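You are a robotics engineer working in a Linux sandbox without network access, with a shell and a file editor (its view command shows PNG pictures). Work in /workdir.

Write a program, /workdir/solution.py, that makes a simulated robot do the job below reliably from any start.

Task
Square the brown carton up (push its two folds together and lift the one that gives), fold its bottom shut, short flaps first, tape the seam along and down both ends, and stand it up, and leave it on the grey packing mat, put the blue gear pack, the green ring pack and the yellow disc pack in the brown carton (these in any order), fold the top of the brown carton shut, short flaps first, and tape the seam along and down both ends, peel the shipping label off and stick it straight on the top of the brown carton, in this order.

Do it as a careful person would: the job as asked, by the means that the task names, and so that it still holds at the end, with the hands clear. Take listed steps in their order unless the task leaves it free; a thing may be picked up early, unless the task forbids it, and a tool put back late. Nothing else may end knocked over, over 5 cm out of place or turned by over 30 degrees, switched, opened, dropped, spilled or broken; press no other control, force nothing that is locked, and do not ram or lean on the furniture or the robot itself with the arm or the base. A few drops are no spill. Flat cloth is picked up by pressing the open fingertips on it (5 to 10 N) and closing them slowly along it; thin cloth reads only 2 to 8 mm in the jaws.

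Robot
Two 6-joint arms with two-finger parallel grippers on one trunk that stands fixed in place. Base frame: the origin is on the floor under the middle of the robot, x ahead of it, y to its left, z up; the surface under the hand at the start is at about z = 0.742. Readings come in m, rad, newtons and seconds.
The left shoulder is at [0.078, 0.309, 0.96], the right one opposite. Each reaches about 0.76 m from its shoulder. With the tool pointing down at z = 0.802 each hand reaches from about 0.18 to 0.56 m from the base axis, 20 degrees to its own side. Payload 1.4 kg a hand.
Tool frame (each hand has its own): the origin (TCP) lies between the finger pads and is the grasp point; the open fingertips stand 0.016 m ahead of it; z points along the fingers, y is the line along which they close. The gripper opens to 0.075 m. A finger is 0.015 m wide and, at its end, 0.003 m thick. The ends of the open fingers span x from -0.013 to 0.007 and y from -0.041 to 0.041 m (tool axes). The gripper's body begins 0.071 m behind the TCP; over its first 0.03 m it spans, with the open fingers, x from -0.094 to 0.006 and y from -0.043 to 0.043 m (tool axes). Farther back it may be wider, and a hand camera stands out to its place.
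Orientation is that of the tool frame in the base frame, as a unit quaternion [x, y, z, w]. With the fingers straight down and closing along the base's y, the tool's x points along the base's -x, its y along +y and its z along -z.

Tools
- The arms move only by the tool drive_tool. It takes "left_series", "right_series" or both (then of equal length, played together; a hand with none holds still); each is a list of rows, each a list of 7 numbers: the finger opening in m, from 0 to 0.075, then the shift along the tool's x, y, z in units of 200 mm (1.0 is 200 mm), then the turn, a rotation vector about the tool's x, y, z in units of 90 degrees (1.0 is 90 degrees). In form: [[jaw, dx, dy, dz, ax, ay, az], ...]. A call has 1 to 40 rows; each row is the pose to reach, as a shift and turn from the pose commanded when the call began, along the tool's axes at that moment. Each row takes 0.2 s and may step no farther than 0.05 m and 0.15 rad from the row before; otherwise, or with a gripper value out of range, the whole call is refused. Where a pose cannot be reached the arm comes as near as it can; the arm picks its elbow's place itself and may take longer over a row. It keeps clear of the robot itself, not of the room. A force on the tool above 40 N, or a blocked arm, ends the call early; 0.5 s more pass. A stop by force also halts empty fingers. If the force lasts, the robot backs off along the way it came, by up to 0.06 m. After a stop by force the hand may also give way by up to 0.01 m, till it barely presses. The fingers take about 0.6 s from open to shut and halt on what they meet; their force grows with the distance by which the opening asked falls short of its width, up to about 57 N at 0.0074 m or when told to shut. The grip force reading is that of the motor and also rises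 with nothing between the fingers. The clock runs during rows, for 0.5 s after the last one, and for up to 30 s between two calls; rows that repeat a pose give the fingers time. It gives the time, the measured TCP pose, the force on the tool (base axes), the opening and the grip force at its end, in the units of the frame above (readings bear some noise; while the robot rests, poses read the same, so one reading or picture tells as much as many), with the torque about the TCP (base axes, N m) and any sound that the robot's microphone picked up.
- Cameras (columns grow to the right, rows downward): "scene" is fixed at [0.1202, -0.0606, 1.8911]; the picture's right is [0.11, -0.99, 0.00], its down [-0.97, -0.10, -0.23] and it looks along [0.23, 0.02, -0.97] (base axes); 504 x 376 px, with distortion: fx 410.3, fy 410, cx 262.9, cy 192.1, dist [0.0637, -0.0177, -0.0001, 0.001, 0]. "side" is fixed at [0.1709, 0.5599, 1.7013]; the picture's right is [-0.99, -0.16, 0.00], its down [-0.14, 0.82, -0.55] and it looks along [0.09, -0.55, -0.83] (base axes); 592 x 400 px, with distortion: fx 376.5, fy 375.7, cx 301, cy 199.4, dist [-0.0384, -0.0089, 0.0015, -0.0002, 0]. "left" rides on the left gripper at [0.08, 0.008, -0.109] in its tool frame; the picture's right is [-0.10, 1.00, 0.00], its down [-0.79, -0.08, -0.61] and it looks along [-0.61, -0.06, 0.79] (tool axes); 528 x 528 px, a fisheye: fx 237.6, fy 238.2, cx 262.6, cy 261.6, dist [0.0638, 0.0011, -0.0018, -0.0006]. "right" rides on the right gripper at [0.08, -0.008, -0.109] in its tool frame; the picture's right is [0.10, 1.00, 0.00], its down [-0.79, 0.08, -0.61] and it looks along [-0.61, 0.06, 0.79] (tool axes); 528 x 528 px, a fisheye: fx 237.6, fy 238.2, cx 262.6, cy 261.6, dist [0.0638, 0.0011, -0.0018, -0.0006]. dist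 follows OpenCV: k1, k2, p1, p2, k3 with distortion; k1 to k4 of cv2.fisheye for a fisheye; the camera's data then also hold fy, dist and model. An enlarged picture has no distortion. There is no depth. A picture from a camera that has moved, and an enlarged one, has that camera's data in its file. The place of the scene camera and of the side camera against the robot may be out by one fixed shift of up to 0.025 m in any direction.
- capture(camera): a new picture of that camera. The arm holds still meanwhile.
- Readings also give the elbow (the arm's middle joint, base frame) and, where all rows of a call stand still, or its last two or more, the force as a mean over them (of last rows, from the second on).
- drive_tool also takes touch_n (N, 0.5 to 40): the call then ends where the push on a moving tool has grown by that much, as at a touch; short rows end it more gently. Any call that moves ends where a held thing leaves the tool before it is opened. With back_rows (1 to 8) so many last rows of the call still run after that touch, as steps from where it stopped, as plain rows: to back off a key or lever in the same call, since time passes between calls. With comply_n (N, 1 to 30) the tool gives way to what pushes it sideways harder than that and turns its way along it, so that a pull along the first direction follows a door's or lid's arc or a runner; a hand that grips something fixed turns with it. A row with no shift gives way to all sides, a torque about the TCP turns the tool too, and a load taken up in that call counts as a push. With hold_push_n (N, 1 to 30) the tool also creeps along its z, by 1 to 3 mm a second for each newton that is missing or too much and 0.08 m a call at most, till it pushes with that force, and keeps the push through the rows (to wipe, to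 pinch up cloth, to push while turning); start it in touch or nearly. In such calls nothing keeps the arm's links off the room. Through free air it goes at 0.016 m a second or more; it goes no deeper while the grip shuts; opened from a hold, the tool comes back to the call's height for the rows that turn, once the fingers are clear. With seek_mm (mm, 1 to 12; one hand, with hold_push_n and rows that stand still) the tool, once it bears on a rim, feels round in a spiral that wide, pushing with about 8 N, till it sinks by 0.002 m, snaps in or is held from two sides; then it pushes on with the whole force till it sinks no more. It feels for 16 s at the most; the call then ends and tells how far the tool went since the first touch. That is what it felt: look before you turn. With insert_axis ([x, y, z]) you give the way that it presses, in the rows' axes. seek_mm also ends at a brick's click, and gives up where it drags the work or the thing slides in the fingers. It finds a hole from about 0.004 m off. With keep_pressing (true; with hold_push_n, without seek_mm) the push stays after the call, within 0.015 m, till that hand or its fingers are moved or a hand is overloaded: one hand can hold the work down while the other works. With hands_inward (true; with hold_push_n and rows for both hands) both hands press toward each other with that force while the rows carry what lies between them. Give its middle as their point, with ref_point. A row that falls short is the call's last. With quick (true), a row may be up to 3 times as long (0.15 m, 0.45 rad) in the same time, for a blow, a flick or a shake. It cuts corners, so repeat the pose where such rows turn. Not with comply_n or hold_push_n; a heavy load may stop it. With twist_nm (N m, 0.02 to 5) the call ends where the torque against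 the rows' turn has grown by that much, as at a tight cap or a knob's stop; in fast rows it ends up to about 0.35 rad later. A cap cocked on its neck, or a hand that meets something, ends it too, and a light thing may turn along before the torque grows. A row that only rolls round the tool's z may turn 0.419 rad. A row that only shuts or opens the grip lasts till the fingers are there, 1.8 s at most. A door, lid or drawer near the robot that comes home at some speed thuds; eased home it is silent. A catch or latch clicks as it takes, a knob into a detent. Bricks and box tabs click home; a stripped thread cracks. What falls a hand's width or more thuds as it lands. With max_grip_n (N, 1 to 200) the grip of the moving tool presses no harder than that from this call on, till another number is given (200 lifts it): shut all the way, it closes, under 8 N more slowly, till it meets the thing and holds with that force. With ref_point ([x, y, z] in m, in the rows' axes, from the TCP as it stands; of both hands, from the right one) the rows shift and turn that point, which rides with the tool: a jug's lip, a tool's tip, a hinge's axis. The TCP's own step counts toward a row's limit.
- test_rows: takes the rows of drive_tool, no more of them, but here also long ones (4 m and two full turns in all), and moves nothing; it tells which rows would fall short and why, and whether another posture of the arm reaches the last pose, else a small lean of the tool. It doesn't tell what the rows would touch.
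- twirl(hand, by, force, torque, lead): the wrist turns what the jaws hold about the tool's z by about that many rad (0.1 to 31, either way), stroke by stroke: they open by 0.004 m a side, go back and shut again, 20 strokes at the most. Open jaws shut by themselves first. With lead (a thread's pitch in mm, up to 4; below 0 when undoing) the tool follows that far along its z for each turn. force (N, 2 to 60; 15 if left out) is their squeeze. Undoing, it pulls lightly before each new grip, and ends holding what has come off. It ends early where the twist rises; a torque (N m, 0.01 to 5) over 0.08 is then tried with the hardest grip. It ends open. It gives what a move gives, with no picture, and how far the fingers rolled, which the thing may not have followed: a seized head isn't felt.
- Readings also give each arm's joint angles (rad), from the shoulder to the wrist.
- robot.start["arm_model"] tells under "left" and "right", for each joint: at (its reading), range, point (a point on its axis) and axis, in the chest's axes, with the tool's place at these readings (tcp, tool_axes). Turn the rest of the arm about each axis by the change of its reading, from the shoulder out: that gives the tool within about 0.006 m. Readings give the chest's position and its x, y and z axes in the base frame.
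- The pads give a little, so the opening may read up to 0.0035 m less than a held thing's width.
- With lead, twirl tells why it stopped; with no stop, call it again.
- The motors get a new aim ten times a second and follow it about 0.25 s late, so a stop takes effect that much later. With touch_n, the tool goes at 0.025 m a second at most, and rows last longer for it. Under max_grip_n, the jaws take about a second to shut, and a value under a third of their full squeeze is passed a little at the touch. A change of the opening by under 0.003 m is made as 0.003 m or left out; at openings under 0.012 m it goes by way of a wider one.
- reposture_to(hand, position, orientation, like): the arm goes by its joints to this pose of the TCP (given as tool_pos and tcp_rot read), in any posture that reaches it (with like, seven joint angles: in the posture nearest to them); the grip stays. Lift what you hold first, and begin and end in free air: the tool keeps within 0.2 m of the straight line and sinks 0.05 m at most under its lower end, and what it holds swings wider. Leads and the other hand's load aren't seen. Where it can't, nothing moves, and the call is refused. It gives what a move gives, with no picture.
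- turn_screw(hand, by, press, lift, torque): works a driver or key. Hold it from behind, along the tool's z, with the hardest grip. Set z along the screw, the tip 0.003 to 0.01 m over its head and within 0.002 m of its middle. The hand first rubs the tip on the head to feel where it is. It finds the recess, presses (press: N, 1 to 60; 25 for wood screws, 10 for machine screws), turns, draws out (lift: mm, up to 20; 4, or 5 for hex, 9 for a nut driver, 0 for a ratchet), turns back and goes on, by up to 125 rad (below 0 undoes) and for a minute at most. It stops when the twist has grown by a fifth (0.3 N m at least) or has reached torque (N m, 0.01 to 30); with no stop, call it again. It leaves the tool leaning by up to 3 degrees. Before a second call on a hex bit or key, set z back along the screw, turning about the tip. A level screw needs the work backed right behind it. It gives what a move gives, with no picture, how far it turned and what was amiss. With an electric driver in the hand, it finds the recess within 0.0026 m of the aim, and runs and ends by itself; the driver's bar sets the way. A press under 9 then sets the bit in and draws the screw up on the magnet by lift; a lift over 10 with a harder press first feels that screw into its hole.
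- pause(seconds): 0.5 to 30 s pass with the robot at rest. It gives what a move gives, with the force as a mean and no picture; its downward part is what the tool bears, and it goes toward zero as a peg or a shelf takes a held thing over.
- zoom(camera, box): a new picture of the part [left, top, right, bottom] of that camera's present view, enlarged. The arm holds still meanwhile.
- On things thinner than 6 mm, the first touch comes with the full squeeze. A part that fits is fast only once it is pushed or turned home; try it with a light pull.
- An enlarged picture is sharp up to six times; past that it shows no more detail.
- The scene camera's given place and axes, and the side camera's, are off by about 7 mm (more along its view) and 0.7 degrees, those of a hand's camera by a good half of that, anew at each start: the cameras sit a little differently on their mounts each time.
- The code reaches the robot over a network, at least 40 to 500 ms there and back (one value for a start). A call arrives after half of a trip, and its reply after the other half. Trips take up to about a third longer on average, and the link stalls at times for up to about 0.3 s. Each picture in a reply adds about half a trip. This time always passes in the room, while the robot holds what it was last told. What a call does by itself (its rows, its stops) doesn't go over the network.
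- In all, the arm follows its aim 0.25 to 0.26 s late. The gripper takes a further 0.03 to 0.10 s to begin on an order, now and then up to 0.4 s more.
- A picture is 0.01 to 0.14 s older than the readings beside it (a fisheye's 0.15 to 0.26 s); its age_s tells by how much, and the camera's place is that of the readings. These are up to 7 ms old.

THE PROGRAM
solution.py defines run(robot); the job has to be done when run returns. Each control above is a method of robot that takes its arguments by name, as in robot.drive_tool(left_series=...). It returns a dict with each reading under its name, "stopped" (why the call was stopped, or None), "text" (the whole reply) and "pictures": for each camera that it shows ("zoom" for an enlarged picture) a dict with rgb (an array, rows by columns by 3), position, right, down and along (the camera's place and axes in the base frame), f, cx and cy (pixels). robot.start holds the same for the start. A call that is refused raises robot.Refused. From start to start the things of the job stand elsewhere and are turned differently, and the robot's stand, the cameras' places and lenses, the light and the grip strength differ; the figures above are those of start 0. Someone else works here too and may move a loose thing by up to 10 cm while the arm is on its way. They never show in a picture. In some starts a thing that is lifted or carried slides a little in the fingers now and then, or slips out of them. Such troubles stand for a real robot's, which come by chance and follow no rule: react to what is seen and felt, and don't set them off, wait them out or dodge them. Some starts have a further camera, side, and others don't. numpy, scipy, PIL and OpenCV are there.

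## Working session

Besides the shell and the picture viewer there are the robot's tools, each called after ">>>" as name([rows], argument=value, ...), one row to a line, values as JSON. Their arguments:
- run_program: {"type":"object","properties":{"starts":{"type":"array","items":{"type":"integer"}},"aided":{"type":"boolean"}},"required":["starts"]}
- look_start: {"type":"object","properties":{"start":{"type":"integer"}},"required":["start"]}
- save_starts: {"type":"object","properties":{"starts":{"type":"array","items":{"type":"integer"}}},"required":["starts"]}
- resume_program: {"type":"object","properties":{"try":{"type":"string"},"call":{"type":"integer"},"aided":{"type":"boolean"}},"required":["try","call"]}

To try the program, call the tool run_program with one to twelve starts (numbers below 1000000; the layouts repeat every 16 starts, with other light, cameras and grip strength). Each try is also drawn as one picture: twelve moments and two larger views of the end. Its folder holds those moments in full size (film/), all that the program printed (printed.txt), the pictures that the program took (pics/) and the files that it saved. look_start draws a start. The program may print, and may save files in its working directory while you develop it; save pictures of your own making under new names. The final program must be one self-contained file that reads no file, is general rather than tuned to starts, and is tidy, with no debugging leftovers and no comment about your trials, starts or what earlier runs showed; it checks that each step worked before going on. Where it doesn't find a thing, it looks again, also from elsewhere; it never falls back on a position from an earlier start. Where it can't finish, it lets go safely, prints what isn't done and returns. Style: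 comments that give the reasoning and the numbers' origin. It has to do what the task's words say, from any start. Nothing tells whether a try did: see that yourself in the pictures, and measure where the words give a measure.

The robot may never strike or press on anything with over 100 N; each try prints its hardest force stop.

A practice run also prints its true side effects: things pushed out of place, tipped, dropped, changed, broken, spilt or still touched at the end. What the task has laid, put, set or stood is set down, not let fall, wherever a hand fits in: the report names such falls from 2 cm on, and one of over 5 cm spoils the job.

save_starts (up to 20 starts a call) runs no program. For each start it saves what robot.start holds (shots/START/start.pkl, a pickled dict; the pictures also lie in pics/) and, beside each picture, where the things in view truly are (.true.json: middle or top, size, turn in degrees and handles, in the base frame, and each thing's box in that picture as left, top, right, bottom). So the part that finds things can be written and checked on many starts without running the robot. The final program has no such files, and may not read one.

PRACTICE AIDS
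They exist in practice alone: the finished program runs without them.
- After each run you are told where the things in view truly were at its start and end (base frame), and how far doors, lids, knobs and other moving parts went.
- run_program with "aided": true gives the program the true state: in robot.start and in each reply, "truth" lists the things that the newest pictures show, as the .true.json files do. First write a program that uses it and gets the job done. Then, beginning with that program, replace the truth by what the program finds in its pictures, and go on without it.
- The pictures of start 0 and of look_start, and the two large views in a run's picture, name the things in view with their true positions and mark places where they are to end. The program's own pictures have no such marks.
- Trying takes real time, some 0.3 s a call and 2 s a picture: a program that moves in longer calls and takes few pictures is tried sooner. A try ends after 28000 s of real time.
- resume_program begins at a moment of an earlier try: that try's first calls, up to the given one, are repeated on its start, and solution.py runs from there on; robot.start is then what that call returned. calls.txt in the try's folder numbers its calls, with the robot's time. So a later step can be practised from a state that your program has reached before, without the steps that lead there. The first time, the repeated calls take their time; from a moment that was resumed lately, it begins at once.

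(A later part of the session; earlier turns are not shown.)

```bash
cd /workdir; cat prog/p2_drive.py
```

```text
# ---------------------------------------------------------------------------------------------------------
# Driving the arms
# ---------------------------------------------------------------------------------------------------------
FAR_AWAY = np.array([[9.0, 0, 0, 0]])       # stands for the other arm where that will have made room
SOFTNESS = 110                              # N/m; a little less than the least stiffness measured at the tool


def only(good, ways):
    """Puts the ways that aren't good out of reach, so that no plan takes them."""
    return shifted(ways, ~good[:, None, None] * Z * 9)


class Rig:
    """Both arms and the room round them."""

    def __init__(self, robot):
        self.robot = robot
        self.left, self.right = self.arms = Arm("left"), Arm("right")
        self.heard, self.mat, self.rng = [], None, np.random.default_rng(0)
        self.things = []                        # those that rest on the table and have been found
        # The robot's own crossbar and mast, measured in pictures; the rest is added as it is seen.
        self.boxes = {"crossbar": (pose((0.025, 0, 0.828)), vec(0.14, 0.43, 0.034)),
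                      "mast": (pose((-0.06, 0, 1.2)), vec(0.045, 0.045, 0.4)),
                      "table": (pose((0.7, 0, MAT_Z - 0.1)), vec(0.6, 1.2, 0.1))}
        self.read(robot.start)
        self.lose_step(self.arms)

    def other(self, arm):
        return self.right if arm is self.left else self.left

    def read(self, reply):
        for arm in self.arms:
            if arm.name + "_tool_pos" in reply:
                arm.reading = pose(reply[arm.name + "_tool_pos"],
                                   Rotation.from_quat(reply[arm.name + "_tcp_rot"]).as_matrix())
                arm.q = solve(arm.name, arm.reading)[0]     # finer than the rounded joint readings
                arm.gap, arm.force = reply[arm.name + "_finger_gap"], vec(*reply[arm.name + "_ft_force"])
        self.heard += [line for line in reply.get("text", "").splitlines() if line.startswith("heard")]
        return reply

    def lose_step(self, arms):
        """After a stop the robot commands about the pose where the hand stands."""
        for arm in arms:
            arm.push, arm.lean, arm.in_step = np.zeros(3), np.zeros(6), False
            arm.command, arm.aim = arm.reading, arm.pose

    def regain_step(self, arm):
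        """Rows are relative to the last command; naming a pose outright makes that known exactly again."""
        T = arm.reading
        try:
            self.read(self.robot.reposture_to(hand=arm.name, position=place(T).tolist(),
                                              orientation=Rotation.from_matrix(axes(T)).as_quat().tolist()))
        except self.robot.Refused:
            return
        arm.command, arm.aim, arm.in_step = T, arm.pose, True

    def move(self, ways, pushes=None, step=0.03, rest=0, least=1, **options):
        """Leads each arm of `ways` through its true poses, with equally many for both. `pushes` are the forces
        that the tools exert there (or, given once, at the end). A row covers `step` at most, each stretch has
        `least` rows or more, and `rest` more rows stand still at the end."""
        ways = {arm: list(np.reshape(way, (-1, 4, 4))) for arm, way in ways.items()}
        count = max(map(len, ways.values()))
        forces, commands = {}, {arm: [] for arm in ways}
        for arm in ways:
            push = np.asarray((pushes or {}).get(arm, arm.push), float)
            forces[arm] = push if push.ndim == 2 else np.linspace(arm.push, push, count + 1)[1:]
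        for i in range(count):
            twists = [twist_between(arm.aim, way[i]) for arm, way in ways.items()]
            rows = max(least, *(math.ceil(max(norm(t[:3]) / step, norm(t[3:]) / 0.12) - 1e-6) for t in twists))
            for arm, way in ways.items():
                before = arm.joints(arm.aim)[0]
                for share in np.arange(1, rows + 1) / rows:
                    q = arm.joints(blend(arm.aim, way[i], share))[0]
                    commands[arm].append(arm.command_for(q, arm.push + (forces[arm][i] - arm.push) * share, before))
                    before = q
                arm.aim, arm.push = way[i], forces[arm][i]
        self.send(commands, rest, options)

    def send(self, commands, rest, options):
        """Cuts the commands into rows that the robot takes (0.05 m, 0.15 rad, 40 a call) and plays them."""
        rows = {arm: [arm.command] for arm in commands}
        for poses in zip(*commands.values()):
            twists = [twist_between(rows[arm][-1], T) for arm, T in zip(commands, poses)]
            count = max(1, *(math.ceil(max(norm(t[:3]) / 0.048, norm(t[3:]) / 0.145)) for t in twists))
            for arm, twist in zip(commands, twists):
                rows[arm] += [nudged(rows[arm][-1], twist * k / count) for k in range(1, count + 1)]
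        rows = {arm: poses[1:] + poses[-1:] * rest for arm, poses in rows.items()}
        for first in range(0, max(map(len, rows.values())), 40):
            series = {}
            for arm, poses in rows.items():
                steps = inverse(arm.command) @ np.array(poses[first:first + 40])
                series[arm.name + "_series"] = np.c_[np.full(len(steps), arm.jaw), place(steps) / 0.2,
                                                     to_rotvec(axes(steps)) / (math.pi / 2)].tolist()
                arm.command = poses[first:first + 40][-1]
            try:
                reply = self.read(self.robot.drive_tool(**series, **options))
            except self.robot.Refused as refusal:
                self.lose_step(rows)
                raise Mishap(f"a move was refused ({refusal})")
            if reply["stopped"] or "out of reach" in reply["text"]:
                self.lose_step(rows if "out of reach" in reply["text"] else self.arms)
                raise Mishap(f"a move was cut short ({reply['stopped'] or 'out of reach'})")

    def follow(self, arm, way, pushes, tolerance, friction):
        """Leads a pressing tool through a way, and yields the number of each pose that it has reached. The pushes
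        are the least that it takes: where the tool falls behind, it pushes harder that way, and keeps that up till
        it has caught up. It ends early where even 16 N leave it far behind. So that the work doesn't slide, it
        bears down hard enough for the given `friction` under that."""
        more = np.zeros(3)
        for k, (T, push) in enumerate(zip(way, pushes)):
            for _ in range(7):
                wanted = push + more
                wanted[2] = min(wanted[2], -norm(wanted[:2]) / friction) if friction < 1 else wanted[2]
                self.move({arm: T}, {arm: arm.bearable(wanted, 16)}, step=0.007, least=2)
                lag, ahead = arm.lag(), max(-arm.lag() @ unit(push), 0)
                more = (arm.push - push + lag * min(1.5 * SOFTNESS, 2.5 / norm(lag))) * (ahead < 1.5 * tolerance)
                more -= min(more @ unit(push), 0) * unit(push)
                behind = norm(lag + ahead * unit(push))
                if behind < tolerance:
                    break
            traced(self, [arm, self.other(arm)], k)  #dev
            if behind > 3.5 * tolerance:
                return
            yield k

    def shift(self, arm, by, push=None, **options):
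        self.move({arm: shifted(arm.aim, by)}, None if push is None else {arm: push}, **options)

    def set_jaw(self, arm, opening, **options):
        arm.jaw = opening
        self.move({arm: arm.aim}, rest=3, **options)

    def obstacles(self, but=()):
        """The boxes to keep clear of, without those of the things and fixtures named in `but`."""
        return ([box for name, box in self.boxes.items() if name not in but]
                + [box for thing in self.things if thing.name not in but for box in thing.boxes()])

    def freedom(self, arm, tools, gap=None, touched=(), but=(), beside=None, tip=0.02):
        """How well the arm can take each of a stack of tool poses: 1 is amply, under 0 not at all. Ample are
        0.2 rad from a joint's limit, 0.04 m from the other arm (which may be given as the spheres `beside`), and
        0.02 m from the room, less toward the fingertips. Their last `tip` and the load may touch the table
        and the boxes `touched`."""
        q, room = arm.joints(tools)
        free, able = room / 0.2, room > 0
        spheres = arm.spheres(q[able], gap)
        behind = ((carry(tools[able], TIP)[:, None] - spheres[..., :3]) * tools[able][:, None, :3, 2]).sum(-1)
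        behind[:, HAND_SPHERES:] = 1
        ample = np.clip(0.2 * behind, 0.005, 0.02)
        shares = [box_gaps(spheres, box) / ample for box in self.obstacles([*but, "table"])]
        behind[:, ARM_SPHERES:] = -1
        shares += [np.where(behind < tip, 1, box_gaps(spheres, box) / ample)
                   for box in [*touched, self.boxes["table"]]]
        apart = sphere_gap(spheres, self.other(arm).body() if beside is None else beside)
        free[able] = np.min([free[able], np.min(shares, (0, 2)), (apart - 0.01) / 0.03], 0)
        return np.minimum(free, 1)

    def plan(self, arm, what, make, ranges, checks, **scene):
        """Searches for a good way to do something. `make` turns columns of values from the `ranges` (least, best,
        most; without a best one, all are as good) into a stack of ways, each a few tool poses, and further stacks.
        `checks` names the poses to check, with those arguments of `freedom` in which they differ from `scene`.
        Gives the best way and what belongs to it."""
        low, best, high = np.transpose([r if len(r) == 3 else (r[0], np.mean(r), r[1]) for r in ranges])
        wished = np.array([len(r) == 3 for r in ranges])
        shares = self.rng.uniform(-1, 1, (600, len(best))) * np.linspace(0, 1, 600)[:, None] ** (0.4 * wished)

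        def merit():
            return np.where(free > 0, np.sqrt(np.abs(free)), 2 * free) - (shares ** 2 * wished).sum(1) / 8

        for spread in (0.3, 0.25, 0.2, 0.15, 0.1, 0.1, 0.05):
            values = best + shares * np.where(shares < 0, best - low, high - best)
            made = make(*values.T)
            ways = made[0][:, list(checks)]
            q, room = arm.joints(ways)
            steps = twist_between(ways[:, :-1], ways[:, 1:])
            jumps = np.abs(np.diff(q, axis=1)).max(-1) - 6 * norm(steps[..., :3]) - 1.5 * norm(steps[..., 3:])
            free = np.minimum(np.minimum(room.min(1), 0.5 - jumps.max(1, initial=0)) / 0.2, 1)
            # Reach is quick to check and bounds the merit, so only promising ways are checked against the room.
            checked = np.zeros(len(ways), bool)
            while checked.sum() < 240 and not checked[np.argsort(-merit())[:8]].all():
                some = np.argsort(np.where(checked, np.inf, -merit()))[:40]
                checked[some] = True
                for k, special in enumerate(checks.values()):
                    free[some] = np.minimum(free[some], self.freedom(arm, ways[some, k], **{**scene, **special}))
            top = np.argsort(np.where(checked, -merit(), np.inf))[:8]
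            if free[top[0]] > (0.9 if spread > 0.2 else 0.5) and merit()[top[0]] > 0.75 - (0.3 - spread) * 4:
                break
            more = shares[self.rng.choice(top, 200)] + self.rng.normal(0, spread, (200, len(best)))
            shares = np.vstack([shares[top], np.clip(more, -1, 1)])
        explain(self, arm, what, ways[top[0]], free[top[0]], values[top[0]], checks, scene)  #dev
        if free[top[0]] < 0.1:
            raise Mishap(f"the {arm.name} hand has no room to {what}")
        return [column[top[0]] for column in made]

    def park(self, arm, jaw=None):
        """Out to its own side, clear of the other arm's work."""
        s = MIRROR[arm.name]
        self.travel(arm, pose((0.27, -s * 0.47, 1.03), attitude(-s * 30, 15)), jaw)

    def travel(self, arm, goal, jaw=None, but=(), margin=0.02):
        """Takes the hand to a pose by a free way. `but` names what it need not keep clear of."""
        if not arm.in_step:
            self.regain_step(arm)
        q, room = arm.joints(goal)
        if room < 0:
            raise Mishap(f"the {arm.name} hand can't reach a pose")
        jaw = arm.jaw if jaw is None else jaw
        arm.jaw = max(arm.jaw, jaw)     # planned with the wider of the two openings
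        path = plan_path(arm, q, self.obstacles(but), self.other(arm).body(), margin)
        arm.jaw, way = jaw, []
        for a, b in zip(path, path[1:]):
            way += list(arm.tool(np.linspace(a, b, int(np.abs(b - a).max() / 0.1) + 2)[1:]))
        self.move({arm: way}, {arm: np.zeros(3)}, step=0.04, rest=1)

    def settle(self, arm, T, tolerance=0.001, **options):
        """Goes to a pose in free air and works off what the joints' friction leaves over."""
        self.move({arm: T}, rest=1, **options)
        for _ in range(3):
            miss = carry(T, arm.point) - arm.where()
            if np.abs(miss).max() < tolerance:
                break
            self.shift(arm, 0.7 * miss, rest=1)
```

```bash
cd /workdir; cat prog/p3_vision.py
```

```text
# ---------------------------------------------------------------------------------------------------------
# Pictures, and fitting shapes to them
# ---------------------------------------------------------------------------------------------------------
# Colours are told by the logarithms of red / green and green / blue, less those of the white table. These
# keep their values through shadow, exposure and colour cast. The third range is the logarithm of the brightness
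# against the picture's light parts. All were measured in hand pictures.
COLOURS = {"card": ((0.11, 0.34), (0.17, 0.56), (-2.4, 9)),
           "blue": ((-0.9, -0.17), (-0.9, -0.15), (-2.4, 9)),
           "green": ((-1.0, -0.2), (0.05, 0.7), (-2.4, 9)),
           "yellow": ((-0.12, 0.3), (0.62, 2.0), (-2.4, 9)),
           "orange": ((0.32, 0.75), (0.55, 1.4), (-2.4, 9)),
           "red": ((0.55, 1.8), (-0.15, 0.5), (-2.4, 9)),
           "dark": ((-0.2, 0.1), (-0.25, 0.15), (-9, -0.72)),
           "white": ((-0.15, 0.15), (-0.2, 0.2), (-0.5, 9))}
MAT_TINT = vec(-0.04, -0.05)


class View:
    """A picture of a hand's fisheye camera, and where that camera truly stood."""

    def __init__(self, picture, frame):
        self.lens, self.frame = picture, frame
        self.rgb = cv2.GaussianBlur(picture["rgb"].astype(np.float32), (0, 0), 0.6)
        self.log = np.log(cv2.GaussianBlur(self.rgb, (0, 0), 0.7) + 2)
        self.white, self.masks = np.zeros(2), {}
        rows, columns = np.indices(self.rgb.shape[:2])
        self.shown = (np.hypot(columns - picture["cx"], rows - picture["cy"]) < 1.16 * picture["f"]).astype(np.uint8)
        self.light = np.percentile(self.log[self.shown > 0, 1], 92)

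    def project(self, points):
        p = (points - place(self.frame)) @ axes(self.frame)
        off_axis = norm(p[..., :2]) + 1e-12
        angle = np.minimum(np.arctan2(off_axis, p[..., 2]), 1.7)
        radius = angle * np.polyval([*self.lens["dist"][::-1], 1], angle ** 2)
        focal = vec(self.lens["f"], self.lens["fy"])
        return p[..., :2] * (radius / off_axis)[..., None] * focal + (self.lens["cx"], self.lens["cy"])

    @staticmethod
    def sample(image, pixels):
        """The image's values at any array of pixels; zero outside."""
        flat = pixels.reshape(-1, 2).astype(np.float32)
        grid = np.resize(flat, (len(flat) // 1024 + 1, 1024, 2))
        values = cv2.remap(image, grid, None, cv2.INTER_LINEAR)
        return values.reshape(-1, *image.shape[2:])[:len(flat)].reshape(pixels.shape[:-1] + image.shape[2:])

    def sees(self, points):
        return self.sample(self.shown, self.project(points)) > 0

    def hide(self, spheres):
        """Blanks an arm: its spheres, and the hulls of both fingers and of the gripper's body."""
        distance = norm(spheres[:, :3] - place(self.frame))
        pixels = self.project(spheres[:, :3]).astype(np.int32)
        for first, last in ((0, 28), (28, 56), (56, 71)):
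            hull = cv2.convexHull(pixels[first:last])
            if self.lens["f"] * 1.6 > np.ptp(hull, axis=0).max() or distance[first:last].max() < 0.25:
                cv2.fillConvexPoly(self.shown, hull, 0)
        for pixel, radius, away in zip(pixels, spheres[:, 3] + 0.004, distance):
            if away > 0.09:     # nearer ones are the camera and its stalk
                cv2.circle(self.shown, pixel.tolist(), int(self.lens["f"] * radius / away) + 2, 0, -1)

    def hide_box(self, frame, half):
        """Blanks a box, patch by patch of its top and its +x side, since straight lines are bent in the picture."""
        rim = np.array([(x, 0, 1) for x in np.linspace(-1, 1, 8)] + [(1, 0, -1)])
        pixels = self.project(carry(frame, half * (rim + np.linspace(-Y, Y, 20)[:, None])))
        for i, j in np.ndindex(19, 8):
            patch = pixels[i:i + 2, j:j + 2].reshape(4, 2)
            if norm(patch - (self.lens["cx"], self.lens["cy"])).min() < 1.3 * self.lens["f"]:
                cv2.fillConvexPoly(self.shown, cv2.convexHull(patch.astype(np.int32)), 0)

    def tint(self, log):
        return -np.diff(log, axis=-1) - self.white

    def coloured(self, log, colour, pale=False):
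        """Which pixels have the colour. With `pale`, a strong colour may be washed out by its gloss."""
        low, high = np.transpose(COLOURS[colour])
        if pale and colour not in ("card", "dark", "white"):
            low[:2], high[:2] = np.minimum(low, 0.4 * low)[:2], np.maximum(high, 0.4 * high)[:2]
        values = np.concatenate([self.tint(log), log.max(-1, keepdims=True) - self.light], -1)
        # An overexposed channel is in truth brighter than it reads, so a ratio may be larger, too.
        glare = np.concatenate([log[..., :2] > math.log(246), log[..., :1] > 9], -1) * np.maximum(low, 0) * 0.6
        return ((values > low - glare) & (values < high)).all(-1)

    def shows(self, points, colour):
        """+1 where a point's pixel has the colour, -1 where it hasn't, 0 where the picture can't tell."""
        if colour not in self.masks:
            mask = self.coloured(self.log, colour).astype(np.uint8) * self.shown
            if colour in ("blue", "green", "yellow"):       # the packs' white labels count as part of them
                mask = cv2.morphologyEx(mask, cv2.MORPH_CLOSE, np.ones((3, 3)))
                for contour in cv2.findContours(mask, cv2.RETR_EXTERNAL, cv2.CHAIN_APPROX_SIMPLE)[0]:
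                    cv2.fillConvexPoly(mask, cv2.convexHull(contour), 1)
            self.masks[colour] = (2 * mask.astype(np.float32) - 1) * self.shown
        return self.sample(self.masks[colour], self.project(points))

    def edges(self, points, along, outward, reach, accept):
        """Searches across the image of each edge point, `reach` pixels either way, for the nearest strong step
        whose colours inside and outside pass `accept`. Gives pixels, normals, and which were found."""
        pixels = self.project(points)
        tangent = unit(self.project(points + 0.001 * along) - pixels)
        normal = tangent[:, ::-1] * (-1, 1)
        normal *= np.sign(((self.project(points + 0.001 * outward) - pixels) * normal).sum(1))[:, None]
        offsets = np.arange(-reach - 3, reach + 3.1, 0.5)
        line = pixels[:, None] + offsets[:, None] * normal[:, None]
        rgb = sum(self.sample(self.rgb, line + k * tangent[:, None]) for k in (-1.5, 0, 1.5)) / 3
        log, shown = np.log(rgb + 2), self.sample(self.shown, line) > 0
        size = norm(rgb[:, 4:] - rgb[:, :-4])[:, 3:-3]
        before, here, after = size[:, :-2], size[:, 1:-1], size[:, 2:]
        contrast = here / (norm(rgb[:, 6:-6]) + 20)
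        good = (here > before) & (here >= after) & (contrast > 0.04) & shown[:, :-12] & shown[:, 12:]
        good &= accept(log[:, 1:-11], log[:, 11:-1])
        score = good * np.minimum(contrast, 0.15) * np.exp(-(offsets[6:-6] / reach) ** 2)
        pick = np.arange(len(points)), score.argmax(1)
        peak = (before[pick] - after[pick]) / (before[pick] - 2 * here[pick] + after[pick] - 1e-6)
        found = offsets[6:-6][pick[1]] + 0.25 * np.clip(peak, -1, 1)
        return pixels + found[:, None] * normal, normal, good[pick]


def search(score, mean, cov, counts, rng):
    """Cross-entropy search: draws guesses, keeps the best tenth and draws again round those."""
    best, spread = np.array([mean], float), cov
    for count in counts:
        guesses = best[rng.integers(0, len(best), count)] + rng.multivariate_normal(0 * mean, spread, count)
        guesses = np.vstack([best, guesses])
        doubt = ((guesses - mean) @ np.linalg.inv(cov) * (guesses - mean)).sum(1)
        best = guesses[np.argsort(0.002 * doubt - score(guesses))[:max(count // 25, 4)]]
        spread = 0.25 * spread + 0.3 * np.cov(best.T).reshape(cov.shape) * (len(best) > len(mean))
    return best[0]


def match(view, outline, frames, reach):
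    """The edges found near an outline (part, place in it, pixel, normal), and the parts of all that were sought."""
    part, local, along, outward, accept = outline(view, frames)
    points = np.einsum("nij,nj->ni", axes(frames)[part], local) + place(frames)[part]
    along, outward = (np.einsum("nij,nj->ni", axes(frames)[part], d) for d in (along, outward))
    pixels, normal, found = view.edges(points, along, outward, reach, accept)
    return (part[found], local[found], pixels[found], normal[found]), part[view.sees(points)]


def refine(views, frames, outline, x, mean, cov, reaches):
    """Fits the parameters x of a shape to edges, with shrinking reach (pixels). frames(x) gives the poses of its
    parts; outline(view, frames) its edge points in that view: part, place, direction and outward normal in the
    part's frame, and the test of their colours. Gives x, its covariance, and the share of points that fit."""
    prior = np.linalg.inv(cov)
    for reach in reaches:
        matches, expected = zip(*(match(view, outline, frames(x), reach) for view in views))

        def misses(guess):
            T = frames(guess)
            return np.concatenate([
                ((view.project(np.einsum("nij,nj->ni", axes(T)[part], local) + place(T)[part]) - pixels)
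                 * normal).sum(1) for view, (part, local, pixels, normal) in zip(views, matches)])

        J, miss, scale = slope(misses, x), misses(x), max(0.25 * reach, 0.6)
        step = np.zeros(len(x))
        for _ in range(5):
            # Neighbouring points err alike, so each counts as if it were some times less sure.
            weight = 1 / (1 + ((miss + J @ step) / scale) ** 2) ** 2 / (1.5 * scale) ** 2
            information = J.T @ (J * weight[:, None]) + prior
            step = -np.linalg.solve(information, J.T @ (weight * miss) + prior @ (x - mean))
        x = x + step
    return x, np.linalg.inv(information), (np.abs(misses(x)) < 1.2).sum() / max(sum(map(len, expected)), 30)


def polygon(corners, spacing, closed=True):
    """Points along a line of corners, with its direction there."""
    corners = np.array(corners, float)
    points, along = [], []
    for a, b in zip(corners, np.roll(corners, -1, 0)[:len(corners) - (not closed)]):
        count = max(int(norm(b - a) / spacing), 2)
        points += list(np.linspace(a, b, count + 2)[1:-1])
        along += [unit(b - a)] * count
    return np.array(points), np.array(along)


# ---------------------------------------------------------------------------------------------------------
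# Calibration by the mat's outline and by the fingers' own outline
# ---------------------------------------------------------------------------------------------------------
MAT_Z, TABLE_Z = 0.742, 0.740
MAT_HALF = vec(0.16, 0.215, 0.001)      # measured in pictures
MAT_POINTS, MAT_ALONG = polygon([MAT_HALF * (i, j, 0) for i, j in ((1, 1), (-1, 1), (-1, -1), (1, -1))], 0.008)
MAT_OUTWARD = np.cross(MAT_ALONG, Z)
# What the arm's model leaves unexplained in one picture (m, rad).
PICTURE_SD = np.r_[np.full(3, 0.0007), np.radians([0.15] * 3)]


def mat_to_table(inside, outside):
    """The table is about e^0.65 times as bright as the mat, alike in all three colours."""
    step = outside - inside
    return (step.min(-1) > 0.3) & (step.max(-1) < 1.0) & (np.ptp(step, axis=-1) < 0.22)


def mat_likeness(view, mats, width):
    """For a stack of mat poses: the share of the outline that has mat just inside and table just outside."""
    inside, outside = (view.project(carry(mats, MAT_POINTS[::3] + MAT_OUTWARD[::3] * w)) for w in (-width, width))
    shown = view.sample(view.shown, inside) * view.sample(view.shown, outside)
    return (mat_to_table(view.sample(view.log, inside), view.sample(view.log, outside)) * shown).mean(-1)


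def fit_mat(view, mat, cov):
    """The twist by which the camera stood off view.frame, given its covariance; and how well the mat fits."""
    def seen_as(twist):
        return view.frame @ inverse(nudged(view.frame, twist)) @ mat

    def outline(*_):
        return np.zeros(len(MAT_POINTS), int), MAT_POINTS, MAT_ALONG, MAT_OUTWARD, mat_to_table

    none = np.zeros(6)
    doubt = np.percentile(norm(slope(lambda t: view.project(carry(seen_as(t), MAT_POINTS)), none)
                               @ np.linalg.cholesky(cov)).max(1), 75)
    guess = none
    if doubt > 2.5:     # pixels
        guess = search(lambda t: sum(mat_likeness(view, seen_as(t), w) for w in (0.005, 0.012, 0.025)),
                       none, cov, (3000, 800, 800, 800, 800), np.random.default_rng(0))
    return refine([view], lambda t: seen_as(t)[None], outline, guess, none, cov, (7, 5, 3, 2))


def learn(arm, J, cov, change, cov_after):
    """Passes what was learnt about a quantity (slope J by the arm's errors) on to these errors."""
    gain = arm.error_cov @ J.T @ np.linalg.inv(cov)
    arm.set_error(arm.error + gain @ change)
    arm.error_cov = arm.error_cov - gain @ (cov - cov_after) @ gain.T


def given_frame(picture):
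    return pose(picture["position"], np.transpose([picture["right"], picture["down"], picture["along"]]))


def camera_model(arm, picture):
    """The camera's true pose as a function of the arm's errors."""
    mount, angles = inverse(arm.reading) @ given_frame(picture), arm.link_angles()
    return lambda error: arm.pose_at(angles, error) @ nudged(mount, error[12:])


def take_view(rig, arm):
    """A picture of this hand. Where the mat shows, it corrects the camera's pose and the arm's model."""
    picture = rig.read(rig.robot.capture(camera=arm.name))["pictures"][arm.name]
    camera = camera_model(arm, picture)
    view = View(picture, camera(arm.error))
    view.fit = 0
    for each in rig.arms:
        view.hide(each.spheres(each.joints(each.pose)[0], each.gap)[:ARM_SPHERES])
    view.hide_box(*rig.boxes["crossbar"])
    if rig.mat is not None:
        J = slope(lambda error: twist_between(view.frame, camera(error)), arm.error)
        loaded = norm(arm.push) + arm.weight
        cov = J @ arm.error_cov @ J.T + np.diag((PICTURE_SD * (1 + loaded / 2)) ** 2)
        twist, cov_after, view.fit = fit_mat(view, rig.mat, cov)
        if view.fit > 0.25 and twist @ np.linalg.solve(cov, twist) < 50:
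            learn(arm, J, cov, twist, cov_after)
            view.frame = nudged(view.frame, twist)
            inside, outside = (view.sample(view.log, view.project(carry(rig.mat, MAT_POINTS + MAT_OUTWARD * w)))
                               for w in (-0.005, 0.005))
            good = mat_to_table(inside, outside)
            if good.sum() > 25:
                arm.tints.append(np.median(view.tint(inside[good]), 0) - MAT_TINT)
    view.mount = inverse(arm.pose) @ camera(arm.error)
    if arm.tints:
        view.white = np.median(arm.tints, 0)
    return view


def calibrate_mount(arm, views, given_mount):
    """Ties the fingertips to the camera. The brightest value of each pixel over several pictures shows the dark
    open fingers on a light ground; their outline (tool frame) was measured in such pictures."""
    corners = [(-0.0391, 0.0378, -0.03), (-0.0078, 0.0378, 0.016), (0.0052, 0.0378, 0.016),
               (0.0052, 0.0406, 0.016), (0.0077, 0.0438, -0.0141), (0.0077, 0.0505, -0.03)]
    points, along = polygon(corners, 0.0025, closed=False)
    outward = np.where(points[:, 1:2] < 0.0379, -Y, np.where(points[:, 2:] > 0.0159, Z, Y))
    points, along, outward = (np.vstack([a, a * (1, -1, 1)]) for a in (points, along, outward))
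    view = View(dict(views[0].lens, rgb=np.max([v.lens["rgb"] for v in views], 0)), given_mount)

    def seen_as(twist):
        return given_mount @ inverse(nudged(given_mount, twist))

    def likeness(twists):
        inside, outside = (view.sample(view.log, view.project(carry(seen_as(twists), points + outward * w)))
                           for w in (-0.0012, 0.0012))
        return np.clip((outside - inside).min(-1), 0, 0.8).mean(-1)

    def outline(*_):
        return np.zeros(len(points), int), points, along, outward, lambda i, o: (o - i).min(-1) > 0.35

    mean, cov = arm.error[12:], arm.error_cov[12:, 12:]
    guess = search(likeness, mean, 2 * cov, (2000, 500, 500, 500), np.random.default_rng(0))
    twist, cov_after, fit = refine([view], lambda t: seen_as(t)[None], outline, guess, mean, cov, (5, 3, 3))
    if fit > 0.6:
        learn(arm, np.eye(18)[12:], cov, twist - mean, cov_after)


def in_sight(arm, tools, points):
    """For a stack of tool poses: the share of the points that the hand's camera shows beside its fingers."""
    p = (carry(inverse(tools), points) - camera_place(arm.name)) @ turn(Y, -37.7)
    angle = np.arctan2(norm(p[..., :2]), p[..., 2])
    down, aside = np.moveaxis(unit(p[..., :2]) * angle[..., None] * (-1, 1), -1, 0)
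    return ((angle < 1.08) & (down < np.maximum(-0.1, np.abs(aside) - 0.42))).mean(-1)


def viewpoints(rig, arm, points, distance, elevation=(35, 90), count=3000):
    """Tool poses, free and within reach, from which the camera shows most of the points; and that share."""
    rng = rig.rng
    R = attitude(rng.uniform(-180, 180, count), 90 - rng.uniform(*elevation, count), rng.uniform(-180, 180, count))
    eye = points.mean(0) - R @ (turn(Y, -10) @ Z) * rng.uniform(*distance, (count, 1))
    tools = holding(eye, R, camera_place(arm.name))
    tools = tools[arm.joints(tools)[1] > 0.2][:300]
    tools = tools[gaps(arm.spheres(arm.joints(tools)[0]), rig.obstacles(), rig.other(arm).body()).min(-1) > 0.03]
    return tools, in_sight(arm, tools, points)


def find_mat(rig):
    """First sight of the mat, from high over the middle of the right arm's reach."""
    arm = rig.right
    for y, azimuth in ((-0.25, 0), (-0.2, 30), (-0.35, -15)):
        rig.travel(arm, pose((0.33, y, 1.03), attitude(azimuth, 20)))
        view = take_view(rig, arm)

        def mats(x):    # the mat's x and y, and a turn of the camera
            moved = nudged(view.frame, np.concatenate([0 * x[..., 2:], x[..., 2:]], -1))
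            return view.frame @ inverse(moved) @ flat_pose(x[..., 0], x[..., 1], 0, MAT_Z)

        x = search(lambda x: sum(mat_likeness(view, mats(x), w) for w in (0.005, 0.012, 0.025)),
                   vec(0.48, y, 0, 0, 0), np.diag(vec(0.12, 0.14, 0.035, 0.035, 0.06) ** 2),
                   (20000, 3000, 1500, 1500, 1500, 1500), rig.rng)
        rig.mat = flat_pose(x[0], x[1], 0, MAT_Z)
        if take_view(rig, arm).fit > 0.45:
            return
        rig.mat, arm.error_cov = None, np.diag(ERROR_SD ** 2)
        arm.set_error(ERROR_MEAN)
    raise Mishap("the grey mat is not to be seen")


def calibrate(rig, arm):
    """Looks at the mat from where the arm's model is least sure, till five pictures have shown it well.
    Gives these, and the hand's mean place in them: true, and as read."""
    outline, views, places = carry(rig.mat, MAT_POINTS[::4]), [], []
    for _ in range(10):
        tools, share = viewpoints(rig, arm, outline, (0.28, 0.62), (25, 90))
        tools = tools[share >= min(0.8, 0.9 * share.max())][:25]
        angles = arm.joints(tools)[0] - arm.error[:6]
        J = slope(lambda error: twist_between(tools, arm.pose_at(angles, error)), arm.error)
        doubt = np.linalg.slogdet(J @ arm.error_cov @ J.transpose(0, 2, 1) + np.diag(PICTURE_SD ** 2))[1]
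        rig.travel(arm, tools[np.argmax(doubt - norm(angles - arm.q) if views else -norm(angles - arm.q))], OPEN)
        view = take_view(rig, arm)
        if view.fit > 0.4:
            views.append(view)
            places.append((place(arm.pose), place(arm.reading)))
        if len(views) == 5:
            calibrate_mount(arm, views, inverse(arm.reading) @ given_frame(view.lens))
            return views, np.mean(places, 0)
    raise Mishap(f"the {arm.name} camera doesn't show the mat well enough")


def get_bearings(rig):
    """Finds the mat and calibrates both arms by it. Gives the pictures that were taken on the way."""
    # Till the things are found, all the table counts as covered a hand high.
    rig.boxes["unseen"] = pose((0.7, 0, MAT_Z)), vec(0.6, 1.2, 0.09)
    rig.park(rig.left)
    find_mat(rig)
    # A leaflet on a stand leans back behind the mat; the arms keep out of that whole space.
    leaflet, half = pose((0.39, -0.09, 0.07), turn(Y, 36)), vec(0.11, 0.3, 0.2)
    rig.boxes["leaflet"] = rig.mat @ leaflet, half
    views, (true, read) = calibrate(rig, rig.right)
    # The first sight of the mat was some centimetres off, and the arm's base has taken that up. Readings of
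    # the hand's place err by only a few millimetres, so they tell how to move everything back.
    back = pose(read * (1, 1, 0), spin(Z, -rig.right.error[11])) @ pose(-true * (1, 1, 0))
    rig.mat = back @ rig.mat
    rig.boxes["leaflet"] = rig.mat @ leaflet, half
    origin, error = pose(ARM_BASE["right"]), rig.right.error.copy()
    error[6:12] = twist_between(origin, back @ rig.right.base() @ origin)
    rig.right.set_error(error)
    for view in views:
        view.frame = back @ view.frame
    rig.park(rig.right)
    return views + calibrate(rig, rig.left)[0]
```

```bash
cd /workdir; cat prog/p4_things.py
```

```text
# ---------------------------------------------------------------------------------------------------------
# The things of the job, as sets of boxes that are fitted to the pictures
# ---------------------------------------------------------------------------------------------------------
def cast(eye, points, frames, halves):
    """Where the rays from the eye through the points enter each box: 1 is at the point, inf is a miss."""
    turned = np.swapaxes(axes(frames), -1, -2).astype(np.float32)
    start = turned @ (eye - place(frames))[..., None].astype(np.float32)
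    pace = 1 / (turned @ (points - eye).T.astype(np.float32) + 1e-9)
    middle, reach = -start * pace, halves[:, :, None].astype(np.float32) * np.abs(pace)
    enter, leave = (middle - reach).max(-2), (middle + reach).min(-2)
    return np.where((enter < leave) & (enter > 0), enter, np.float32(np.inf))


def box_edges(halves, spacing):
    """Points along the edges of boxes: the box's number, the place, the direction, and both faces' normals."""
    rows = []
    for part, half in enumerate(halves):
        for k, i, j in itertools.product(range(3), (-1, 1), (-1, 1)):
            along, one, two = np.roll(np.eye(3), -k, 0) * vec(1, i, j)[:, None]
            count = int(2 * half[k] / spacing)
            rows += [np.r_[part, (one + two + along * u) * half, along, one, two]
                     for u in (np.arange(count) + 0.5) / max(count, 1) * 2 - 1]
    rows = np.array(rows)
    return (rows[:, 0].astype(int), *np.split(rows[:, 1:], 4, 1))


class Thing:
    """A rigid thing. `parts` are its boxes: colour, pose in the thing's frame, half sizes. `unseen` are more
    boxes, which count only for keeping clear; `spheres` stand for it while it is carried."""

    def __init__(self, name, parts, rest_z, spacing=0.006, unseen=(), mass=0, spheres=None):
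        self.name, self.rest_z, self.unseen, self.mass, self.spheres = name, rest_z, unseen, mass, spheres
        self.colours, self.local, self.halves = (np.array(column) for column in zip(*parts))
        self.edges = box_edges(self.halves, spacing)
        self.pose, self.form = None, np.zeros(0)        # `form` holds the angles of what can move in it
        self.share = 0                                  # of its outline that fitted at the last look
        self.doubt = None

    def layout(self, form):
        return self.local

    def frames(self, x):
        """The poses of its boxes, for a twist from where it is thought to be, followed by a form."""
        return nudged(self.pose, x[..., :6])[..., None, :, :] @ self.layout(x[..., 6:])

    def boxes(self):
        return list(zip(self.pose @ self.layout(self.form), self.halves)) + [
            (self.pose @ frame, half) for frame, half in self.unseen]

    def corners(self):
        signs = np.array(list(itertools.product((-1, 1), repeat=3)))
        return np.vstack([carry(frame, signs * half) for frame, half in self.boxes()])

    def outline(self, view, frames):
        """The visible edges beyond which the camera sees the room, another colour or something well behind."""
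        part, local, along, one, two = self.edges
        eye, R = place(view.frame), axes(frames)[part]
        points, first, second = (np.einsum("nij,nj->ni", R, v) for v in (local, one, two))
        points += place(frames)[part]
        rim = ((eye - points) * first).sum(1) * ((eye - points) * second).sum(1) < 0
        part, local, along, one, two, points, first, second = (
            column[rim] for column in (*self.edges, points, first, second))
        inside, outside = (cast(eye, points + way * (first + second), frames, self.halves) for way in (-5e-4, 5e-4))
        distance = norm(points - eye)
        alone = np.isinf(outside.min(0)) | (self.colours[outside.argmin(0)] != self.colours[part])
        keep = ((1 - inside.min(0)) * distance < 0.004) & (alone | ((outside.min(0) - 1) * distance > 0.015))
        colours, alone = self.colours[part[keep]], alone[keep]

        def accept(log_inside, log_outside):
            good = np.zeros(log_inside.shape[:-1], bool)
            for colour in set(colours):
                mine = colours == colour
                good[mine] = view.coloured(log_inside[mine], colour, pale=True) & ~(
                    alone[mine, None] & view.coloured(log_outside[mine], colour))
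            return good

        return part[keep], local[keep], along[keep], (one + two)[keep], accept

    def likeness(self, views, spread, rng):
        """A score for guesses: the rays through the thing that show its colour, less those that don't."""
        corners = self.corners()
        points = rng.uniform(corners.min(0) - spread - 0.015, corners.max(0) + spread + 0.015, (300, 3))
        shown = [np.array([view.shows(points, colour) for colour in self.colours]) for view in views]
        rays = np.arange(len(points))
        most = max(sum((s[0] > 0).sum() for s in shown), 20)

        def score(guesses):
            total = 0
            for view, colours in zip(views, shown):
                depth = cast(place(view.frame), points, self.frames(guesses), self.halves)
                total = total + (colours[depth.argmin(-2), rays] * np.isfinite(depth.min(-2))).sum(-1)
            return total / most

        return lambda guesses: np.concatenate([score(g) for g in np.array_split(guesses, len(guesses) // 100 + 1)])

    def fit(self, views, sd, counts=(), reaches=(6, 4, 3, 2), pivot=None):
        """Corrects pose and form, which may be off by about `sd` (a twist about its origin or a `pivot`, then the
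        form's angles). With `counts` a rough search by its colour comes first."""
        x = mean = np.r_[np.zeros(6), self.form]
        modes = np.diag(sd)
        modes[3:6, :3] = 0 if pivot is None else np.cross(modes[3:6, 3:6], place(self.pose) - pivot)
        cov, rng = modes.T @ modes, np.random.default_rng(0)
        if counts:
            x = search(self.likeness(views, 1.5 * sd[:3], rng), mean, cov, counts, rng)
        x, cov, self.share = refine(views, self.frames, self.outline, x, mean, cov, reaches)
        self.pose, self.form, self.doubt = nudged(self.pose, x[:6]), x[6:], np.sqrt(np.diag(cov))
        return self.share

    def spot(self, views, mat):
        """Where on the table most pictures show its colour, at about the height of its middle."""
        points = carry(mat, np.moveaxis(np.mgrid[-0.2:0.3:0.008, -0.56:0.6:0.008, 0:1], 0, -1)[:, :, 0])
        points[..., 2] = self.rest_z
        votes = np.array([view.shows(points, self.colours[0]) for view in views])
        agreed = np.where(votes > 0, votes, 2 * votes).sum(0) / (np.abs(votes).sum(0) + 1)
        size = np.sort(self.halves[0])[1] / 0.008
        agreed = ndimage.gaussian_filter(np.maximum(agreed, 0), 0.7 * max(size, 2))
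        return points[np.unravel_index(agreed.argmax(), agreed.shape)], agreed.max()


def on_table(shift, yaw):
    """The doubt of a pose on the table; its height and tilt are known but for errors of the cameras."""
    return np.r_[shift, shift, 0.0015, np.radians([0.5, 0.5, yaw])]


def nearest_views(views, point, count):
    return sorted((view for view in views if view.sees(point)), key=lambda v: norm(place(v.frame) - point))[:count]


# Sizes of the packs, the gun and the feeder were measured in pictures.
PACK_SIZES = {"blue": vec(0.092, 0.048, 0.028), "green": vec(0.094, 0.048, 0.03), "yellow": vec(0.05, 0.05, 0.028)}
PACK_MASSES = {"blue": 0.35, "green": 0.3, "yellow": 0.2}       # weighed in the hand, like the gun
# The gun's frame: x from the handle to the head, y away from the roller's side, z along the roll's axis.
ROLL, ROLLER, HANDLE = vec(0.0368, 0.009, 0.001), vec(0.1415, -0.0505, 0), vec(-0.087, -0.018, 0)
# The feeder's frame: the label sticks out toward -y.
LABEL_HALF, LABEL_PLACE = vec(0.036, 0.023, 0.0003), vec(0, -0.06, 0.038)


def new_pack(colour):
    size = PACK_SIZES[colour]
    end = (size[0] - size[1]) / 2 * X
    return Thing(colour + " pack", [(colour, np.eye(4), size / 2)], TABLE_Z + size[2] / 2, 0.004,
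                 mass=PACK_MASSES[colour], spheres=beads(-end, end, 3, 0.028))


def new_gun():
    roll = [("orange", pose(ROLL, turn(Z, angle)), vec(0.053, 0.0106, 0.024)) for angle in np.arange(8) * 22.5]
    spheres = np.vstack([np.c_[ROLL + turn(Z, np.arange(6) * 60) @ X * 0.028, np.full(6, 0.029)],
                         beads(HANDLE - X * 0.055, HANDLE + X * 0.055, 5, 0.017),
                         *(beads(ROLLER + Z * z, vec(0.1, -0.025, z), 3, 0.015) for z in (-0.016, 0.016))])
    return Thing("gun", roll + [("red", pose(HANDLE), vec(0.064, 0.0095, 0.0155))], TABLE_Z + 0.029,
                 unseen=[(pose((0.12, -0.04, 0)), vec(0.033, 0.023, 0.029))], mass=0.38, spheres=spheres)


def new_feeder():
    parts = [("dark", np.eye(4), vec(0.06, 0.059, 0.0375)), ("white", pose(LABEL_PLACE), LABEL_HALF)]
    return Thing("feeder", parts, TABLE_Z + 0.0375, 0.004)


# The carton, measured in pictures: length and width between its creases, thickness, and the flaps' length.
# The long flaps' creases lie 4 mm farther out than those of the short ones.
LENGTH, WIDTH, THICK, FLAP = 0.22, 0.15, 0.0035, 0.075
LONG_CREASE, SHORT_CREASE = 0.0505, 0.0466
FORM = "shear", "front", "right", "back", "left"


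class Carton(Thing):
    """Its frame has x along its length and z toward the end that is being worked on. That end points up when
    the carton stands, and toward the flat pose's -y when it lies. The form holds the angle between its walls
    (90 when square), then the fold of the four flaps of that end and of the far end (0 open, 90 shut), in the
    order front (-y), right (+x), back, left."""

    def __init__(self):
        lengths, creases = (LENGTH, WIDTH) * 2, (LONG_CREASE, SHORT_CREASE) * 2
        walls = [vec(length, THICK, 2 * crease) / 2 for length, crease in zip(lengths, creases)]
        flaps = [vec(length - 0.007, THICK, FLAP) / 2 for length in lengths]
        super().__init__("carton", [("card", np.eye(4), half) for half in walls + flaps + flaps], MAT_Z, 0.008)
        self.form, self.standing = np.r_[2.0, np.zeros(8)], False

    def layout(self, form):
        shear, none = form[..., 0], 0 * form[..., 0]
        side = np.stack([cosd(shear), sind(shear), none], -1) * WIDTH / 2
        # A lying carton rests on its front wall, so its middle sinks as it shears.
        middle = np.stack([none, (sind(shear) - 1) * WIDTH / 2 * (not self.standing), none], -1)
        walls = np.stack([pose(middle + offset, turn(Z, angle)) for offset, angle in (
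            (-side, none), (X * LENGTH / 2, shear), (side, none + 180), (-X * LENGTH / 2, shear + 180))], -3)
        walls = walls @ pose(-Y * THICK / 2)
        creases = np.outer((LONG_CREASE, SHORT_CREASE) * 2, Z)
        near = walls @ pose(creases, turn(X, -form[..., 1:5])) @ pose(Z * FLAP / 2)
        far = walls @ pose(-creases, turn(X, form[..., 5:9])) @ pose(-Z * FLAP / 2)
        return np.concatenate([walls, near, far], -3)

    def posed(self, pose=None, **angles):
        """A copy that stands otherwise; `angles` may name shear, front, right, back and left."""
        other = copy.copy(self)
        other.pose = self.pose if pose is None else pose
        other.form = np.array([angles.get(name, now) for name, now in itertools.zip_longest(FORM, self.form)])
        return other

    def crease(self, flap):
        """The frame of a flap's crease, by name: x along it, y into the carton, z along the open flap."""
        side = FORM.index(flap) - 1
        return self.pose @ self.layout(self.form)[side] @ pose(Z * self.halves[side, 2])

    def angle(self, name):
        return self.form[FORM.index(name)]

    def scan(self, views, flap):
        """Tries every angle of a flap and keeps the one at which most edges show where they should."""
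        def support(angle):
            frames = self.pose @ self.layout(self.posed(**{flap: angle}).form)
            return sum((found[0] == part).sum() - 0.5 * (sought == part).sum() for found, sought in (
                match(view, self.outline, frames, 2) for view in views))

        part, angles = 3 + FORM.index(flap), np.arange(-20, 125 if flap in ("left", "right") else 96, 2.5)
        supports = ndimage.gaussian_filter1d([support(angle) for angle in angles], 0.5)
        note('   scan', flap, fmt(supports - np.median(supports), 1), level=4)  #dev
        self.form = self.posed(**{flap: angles[supports.argmax()]}).form

    def lay(self, x, y, yaw, standing):
        """Thinks of it as resting on the mat there."""
        self.standing = standing
        height = LONG_CREASE + (THICK / 2 if self.form[5] > 45 else FLAP) if standing else WIDTH / 2 + THICK
        self.pose = flat_pose(x, y, yaw, MAT_Z + height) @ pose(0 * Z, turn(X, 0 if standing else 90))

    @property
    def yaw(self):
        return heading(self.pose[:3, 0])

    @property
    def foot(self):
        """The flat pose on the mat under its middle."""
        return flat_pose(*place(self.pose)[:2], self.yaw, MAT_Z)


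def find_anywhere(thing, views, mat, good=0.55):
    """Finds a thing that rests on the table, wherever and however it is turned. Its colour tells about where
    it is; the likeliest turns are then fitted one by one, till the share `good` of its outline fits."""
    point, agreed = thing.spot(views, mat)
    near = nearest_views(views, point, 4)
    thing.share = 0
    if agreed < 0.1 or not near:
        return 0
    if isinstance(thing, Carton):
        thing.lay(*point[:2], 0, thing.standing)
    else:
        thing.pose = pose(point)
    rng, size, start = np.random.default_rng(0), np.ptp(thing.corners(), axis=0).max(), (thing.pose, thing.form)
    guesses = np.tile(np.r_[np.zeros(6), thing.form], (8, 120, 1))
    guesses[..., 5] = (np.arange(8)[:, None] + rng.random((8, 120))) * math.pi / 4
    guesses[..., :3] = rng.normal(0, 0.008 + 0.1 * size, (8, 120, 3)) * (1, 1, 0) - spin(
        Z, guesses[..., 5]) @ (place(thing.local[0]) * (1, 1, 0))
    scores = thing.likeness(near, size * vec(0.3, 0.3, 0), rng)(np.vstack(guesses)).reshape(8, -1)
    fits = []
    for sector in np.argsort(-scores.max(1)):
        thing.pose, thing.form = nudged(start[0], guesses[sector, scores[sector].argmax(), :6]), start[1]
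        thing.fit(near, np.r_[on_table(0.015, 12), np.full(len(thing.form), 0.5)], (300, 120, 120))
        fits.append((thing.share, thing.pose, thing.form))
        if thing.share > good:
            break
    thing.share, thing.pose, thing.form = max(fits, key=lambda fit: fit[0])
    return thing.share


def face_flat_right(carton, views):
    """A flat carton's outline is the same after a half turn, but the dark slots between its upper flaps lie off
    its middle, toward the left fold."""
    darkness = []
    for way in (1, -1):
        lines = np.array([[(way * (WIDTH - LENGTH) / 2 + x, side * y, 0.011) for x in np.arange(-6, 7) * 0.002]
                          for side in (-1, 1) for y in np.arange(0.06, 0.12, 0.01)])
        points = carry(carton.foot, lines)
        dips = [(np.median(log, -1) - log.min(-1))[view.sees(points).all(-1)]
                for view in views for log in [view.sample(view.log[..., 1], view.project(points))]]
        darkness.append(np.concatenate(dips + [[0]]).mean())
    note('   slots', fmt(darkness, 1, 2), level=2)  #dev
    if darkness[1] > darkness[0]:
        carton.lay(*place(carton.pose)[:2], carton.yaw + 180, False)
        carton.fit(views, np.r_[on_table(0.004, 2), np.full(9, 0.5)])


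def look_from(rig, arm, points, distance=(0.22, 0.42), elevation=(35, 80), avoid=()):
    """Takes the hand by a short way to where its camera shows the points and much of the mat's outline, and
    takes a picture. It keeps away from the places of the views `avoid`."""
    tools, share = viewpoints(rig, arm, points, distance, elevation)
    if not len(tools):
        raise Mishap(f"the {arm.name} camera finds no place to look from")
    way = norm((arm.joints(tools)[0] - arm.joints(arm.aim)[0]) * (1, 1, 1, 0.6, 0.6, 0.4))
    merit = 4 * share + in_sight(arm, tools, carry(rig.mat, MAT_POINTS[::6])) - 0.5 * way
    for view in avoid:
        merit -= np.exp(-(norm(carry(tools, camera_place(arm.name)) - place(view.frame)) / 0.15) ** 2)
    rig.travel(arm, tools[merit.argmax()])
    return take_view(rig, arm)


def see(rig, thing, arms, shift=0.008, yaw=4, form=(), scan=()):
    """Looks at a thing with the cameras of these arms and corrects its pose, which may be off by about so much
    (m, degrees), and its form. If it doesn't fit there, it is sought farther off, at last all over the table.
    The flaps named in `scan` may have any angle."""
    size, views = np.ptp(thing.corners(), axis=0).max(), []
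    for arm in arms:
        views.append(look_from(rig, arm, thing.corners(), (0.12 + 0.35 * size, 0.22 + 0.7 * size), avoid=views))
    before, fits = (thing.pose, thing.form), []
    for effort in range(4):
        thing.pose, thing.form = before
        if effort < 2:
            sd = np.r_[on_table(shift + 0.035 * effort, yaw + 10 * effort), form]
            thing.fit(views, sd, (1000, 400, 400, 400)[:4 * effort], (10, 7, 5, 3, 2))
        else:
            for arm in rig.arms:
                around = carry(rig.mat, MAT_POINTS[::4] - 0.25 * MIRROR[arm.name] * Y)
                views.append(look_from(rig, arm, around, (0.3, 0.55), avoid=views))
            if find_anywhere(thing, views, rig.mat):
                views = [look_from(rig, arm, thing.corners(), avoid=views) for arm in arms]
                thing.fit(views, np.r_[on_table(0.005, 3), form])
        for flap in scan:
            thing.scan(views, flap)
        if scan:
            thing.fit(views, np.r_[on_table(0.003, 2), np.full(9, 2)], reaches=(3, 2))
        fits.append((thing.share, thing.pose, thing.form))
        thing.share, thing.pose, thing.form = max(fits, key=lambda fit: fit[0])
        if thing.share > (0.66, 0.55, 0.5, 0.45)[effort]:       # a true fit gives 0.7 or more as a rule
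            report(rig, thing, views, before)  #dev
            return views
    thing.pose, thing.form = before
    raise Mishap(f"the {thing.name} is not to be seen")


def confirm(rig, arm, thing):
    """A last look from where the hand waits, since someone may have moved the thing meanwhile. Gives the small
    correction by which the hand's way has to be moved."""
    view, before = take_view(rig, arm), (thing.pose, thing.form)
    thing.fit([view], np.r_[on_table(0.004, 2), np.full(len(thing.form), 1)], reaches=(12, 8, 5, 3))
    report(rig, thing, [view], before)  #dev
    if thing.share < 0.25 or norm(place(thing.pose) - place(before[0])) > 0.012:
        thing.pose, thing.form = before
        raise Mishap(f"the {thing.name} is no longer where it was")
    return thing.pose @ inverse(before[0])


# ---------------------------------------------------------------------------------------------------------
# Picking up and setting down
# ---------------------------------------------------------------------------------------------------------
def hovering(T, height=0.06):
    return shifted(T, height * Z)


def pick_up(rig, arm, thing, grip, opening, width, squeeze=200):
    """Takes a thing at the tool pose `grip`, where it is `width` thick, and lifts it a little."""
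    arm.point = TIP
    rig.travel(arm, hovering(grip), opening)
    grip = confirm(rig, arm, thing) @ grip
    rig.settle(arm, hovering(grip, 0.035), 0.002)
    rig.settle(arm, grip, 0.002, step=0.012)
    rig.set_jaw(arm, 0, max_grip_n=squeeze)
    if abs(arm.gap - width) > 0.006:
        rig.set_jaw(arm, opening)
        rig.move({arm: hovering(grip)})
        raise Mishap(f"the {thing.name} wasn't caught")
    rig.things.remove(thing)
    arm.held, arm.load = thing, inverse(arm.pose) @ thing.pose
    rig.move({arm: hovering(grip, 0.04)}, step=0.012, rest=1)
    see_held(rig, arm)


def see_held(rig, arm):
    """Corrects how the load sits in the hand: it sinks round the fingers' pads and may slide between them."""
    thing, view = arm.held, take_view(rig, arm)
    view.frame, thing.pose = view.mount, arm.load
    before = arm.load, thing.form  #dev
    thing.fit([view], np.r_[0.004, 0.002, 0.002, np.radians([0.5, 4, 1])], reaches=(24, 16, 10, 6, 4, 3), pivot=0 * Z)
    report(rig, thing, [view], before)  #dev
    if thing.share > 0.3:
        arm.load = thing.pose
    thing.pose = arm.pose @ arm.load


def set_down(rig, arm, goal, opening):
    """Lowers the load from just above its goal till it rests there, and draws the hand up."""
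    thing, arm.point = arm.held, place(arm.load)
    T = goal @ inverse(arm.load)
    rig.settle(arm, hovering(T, 0.012), 0.002, step=0.012)
    rig.move({arm: shifted(arm.aim, -0.013 * Z)}, step=0.004)
    arm.held = None
    rig.things.append(thing)
    rig.move({arm: arm.aim}, least=2, rest=1)
    thing.pose = flat_pose(*place(arm.pose @ arm.load)[:2], heading((arm.pose @ arm.load)[:3, 0]), place(goal)[2])
    rig.set_jaw(arm, opening)
    rig.move({arm: hovering(arm.aim)}, step=0.015)
```

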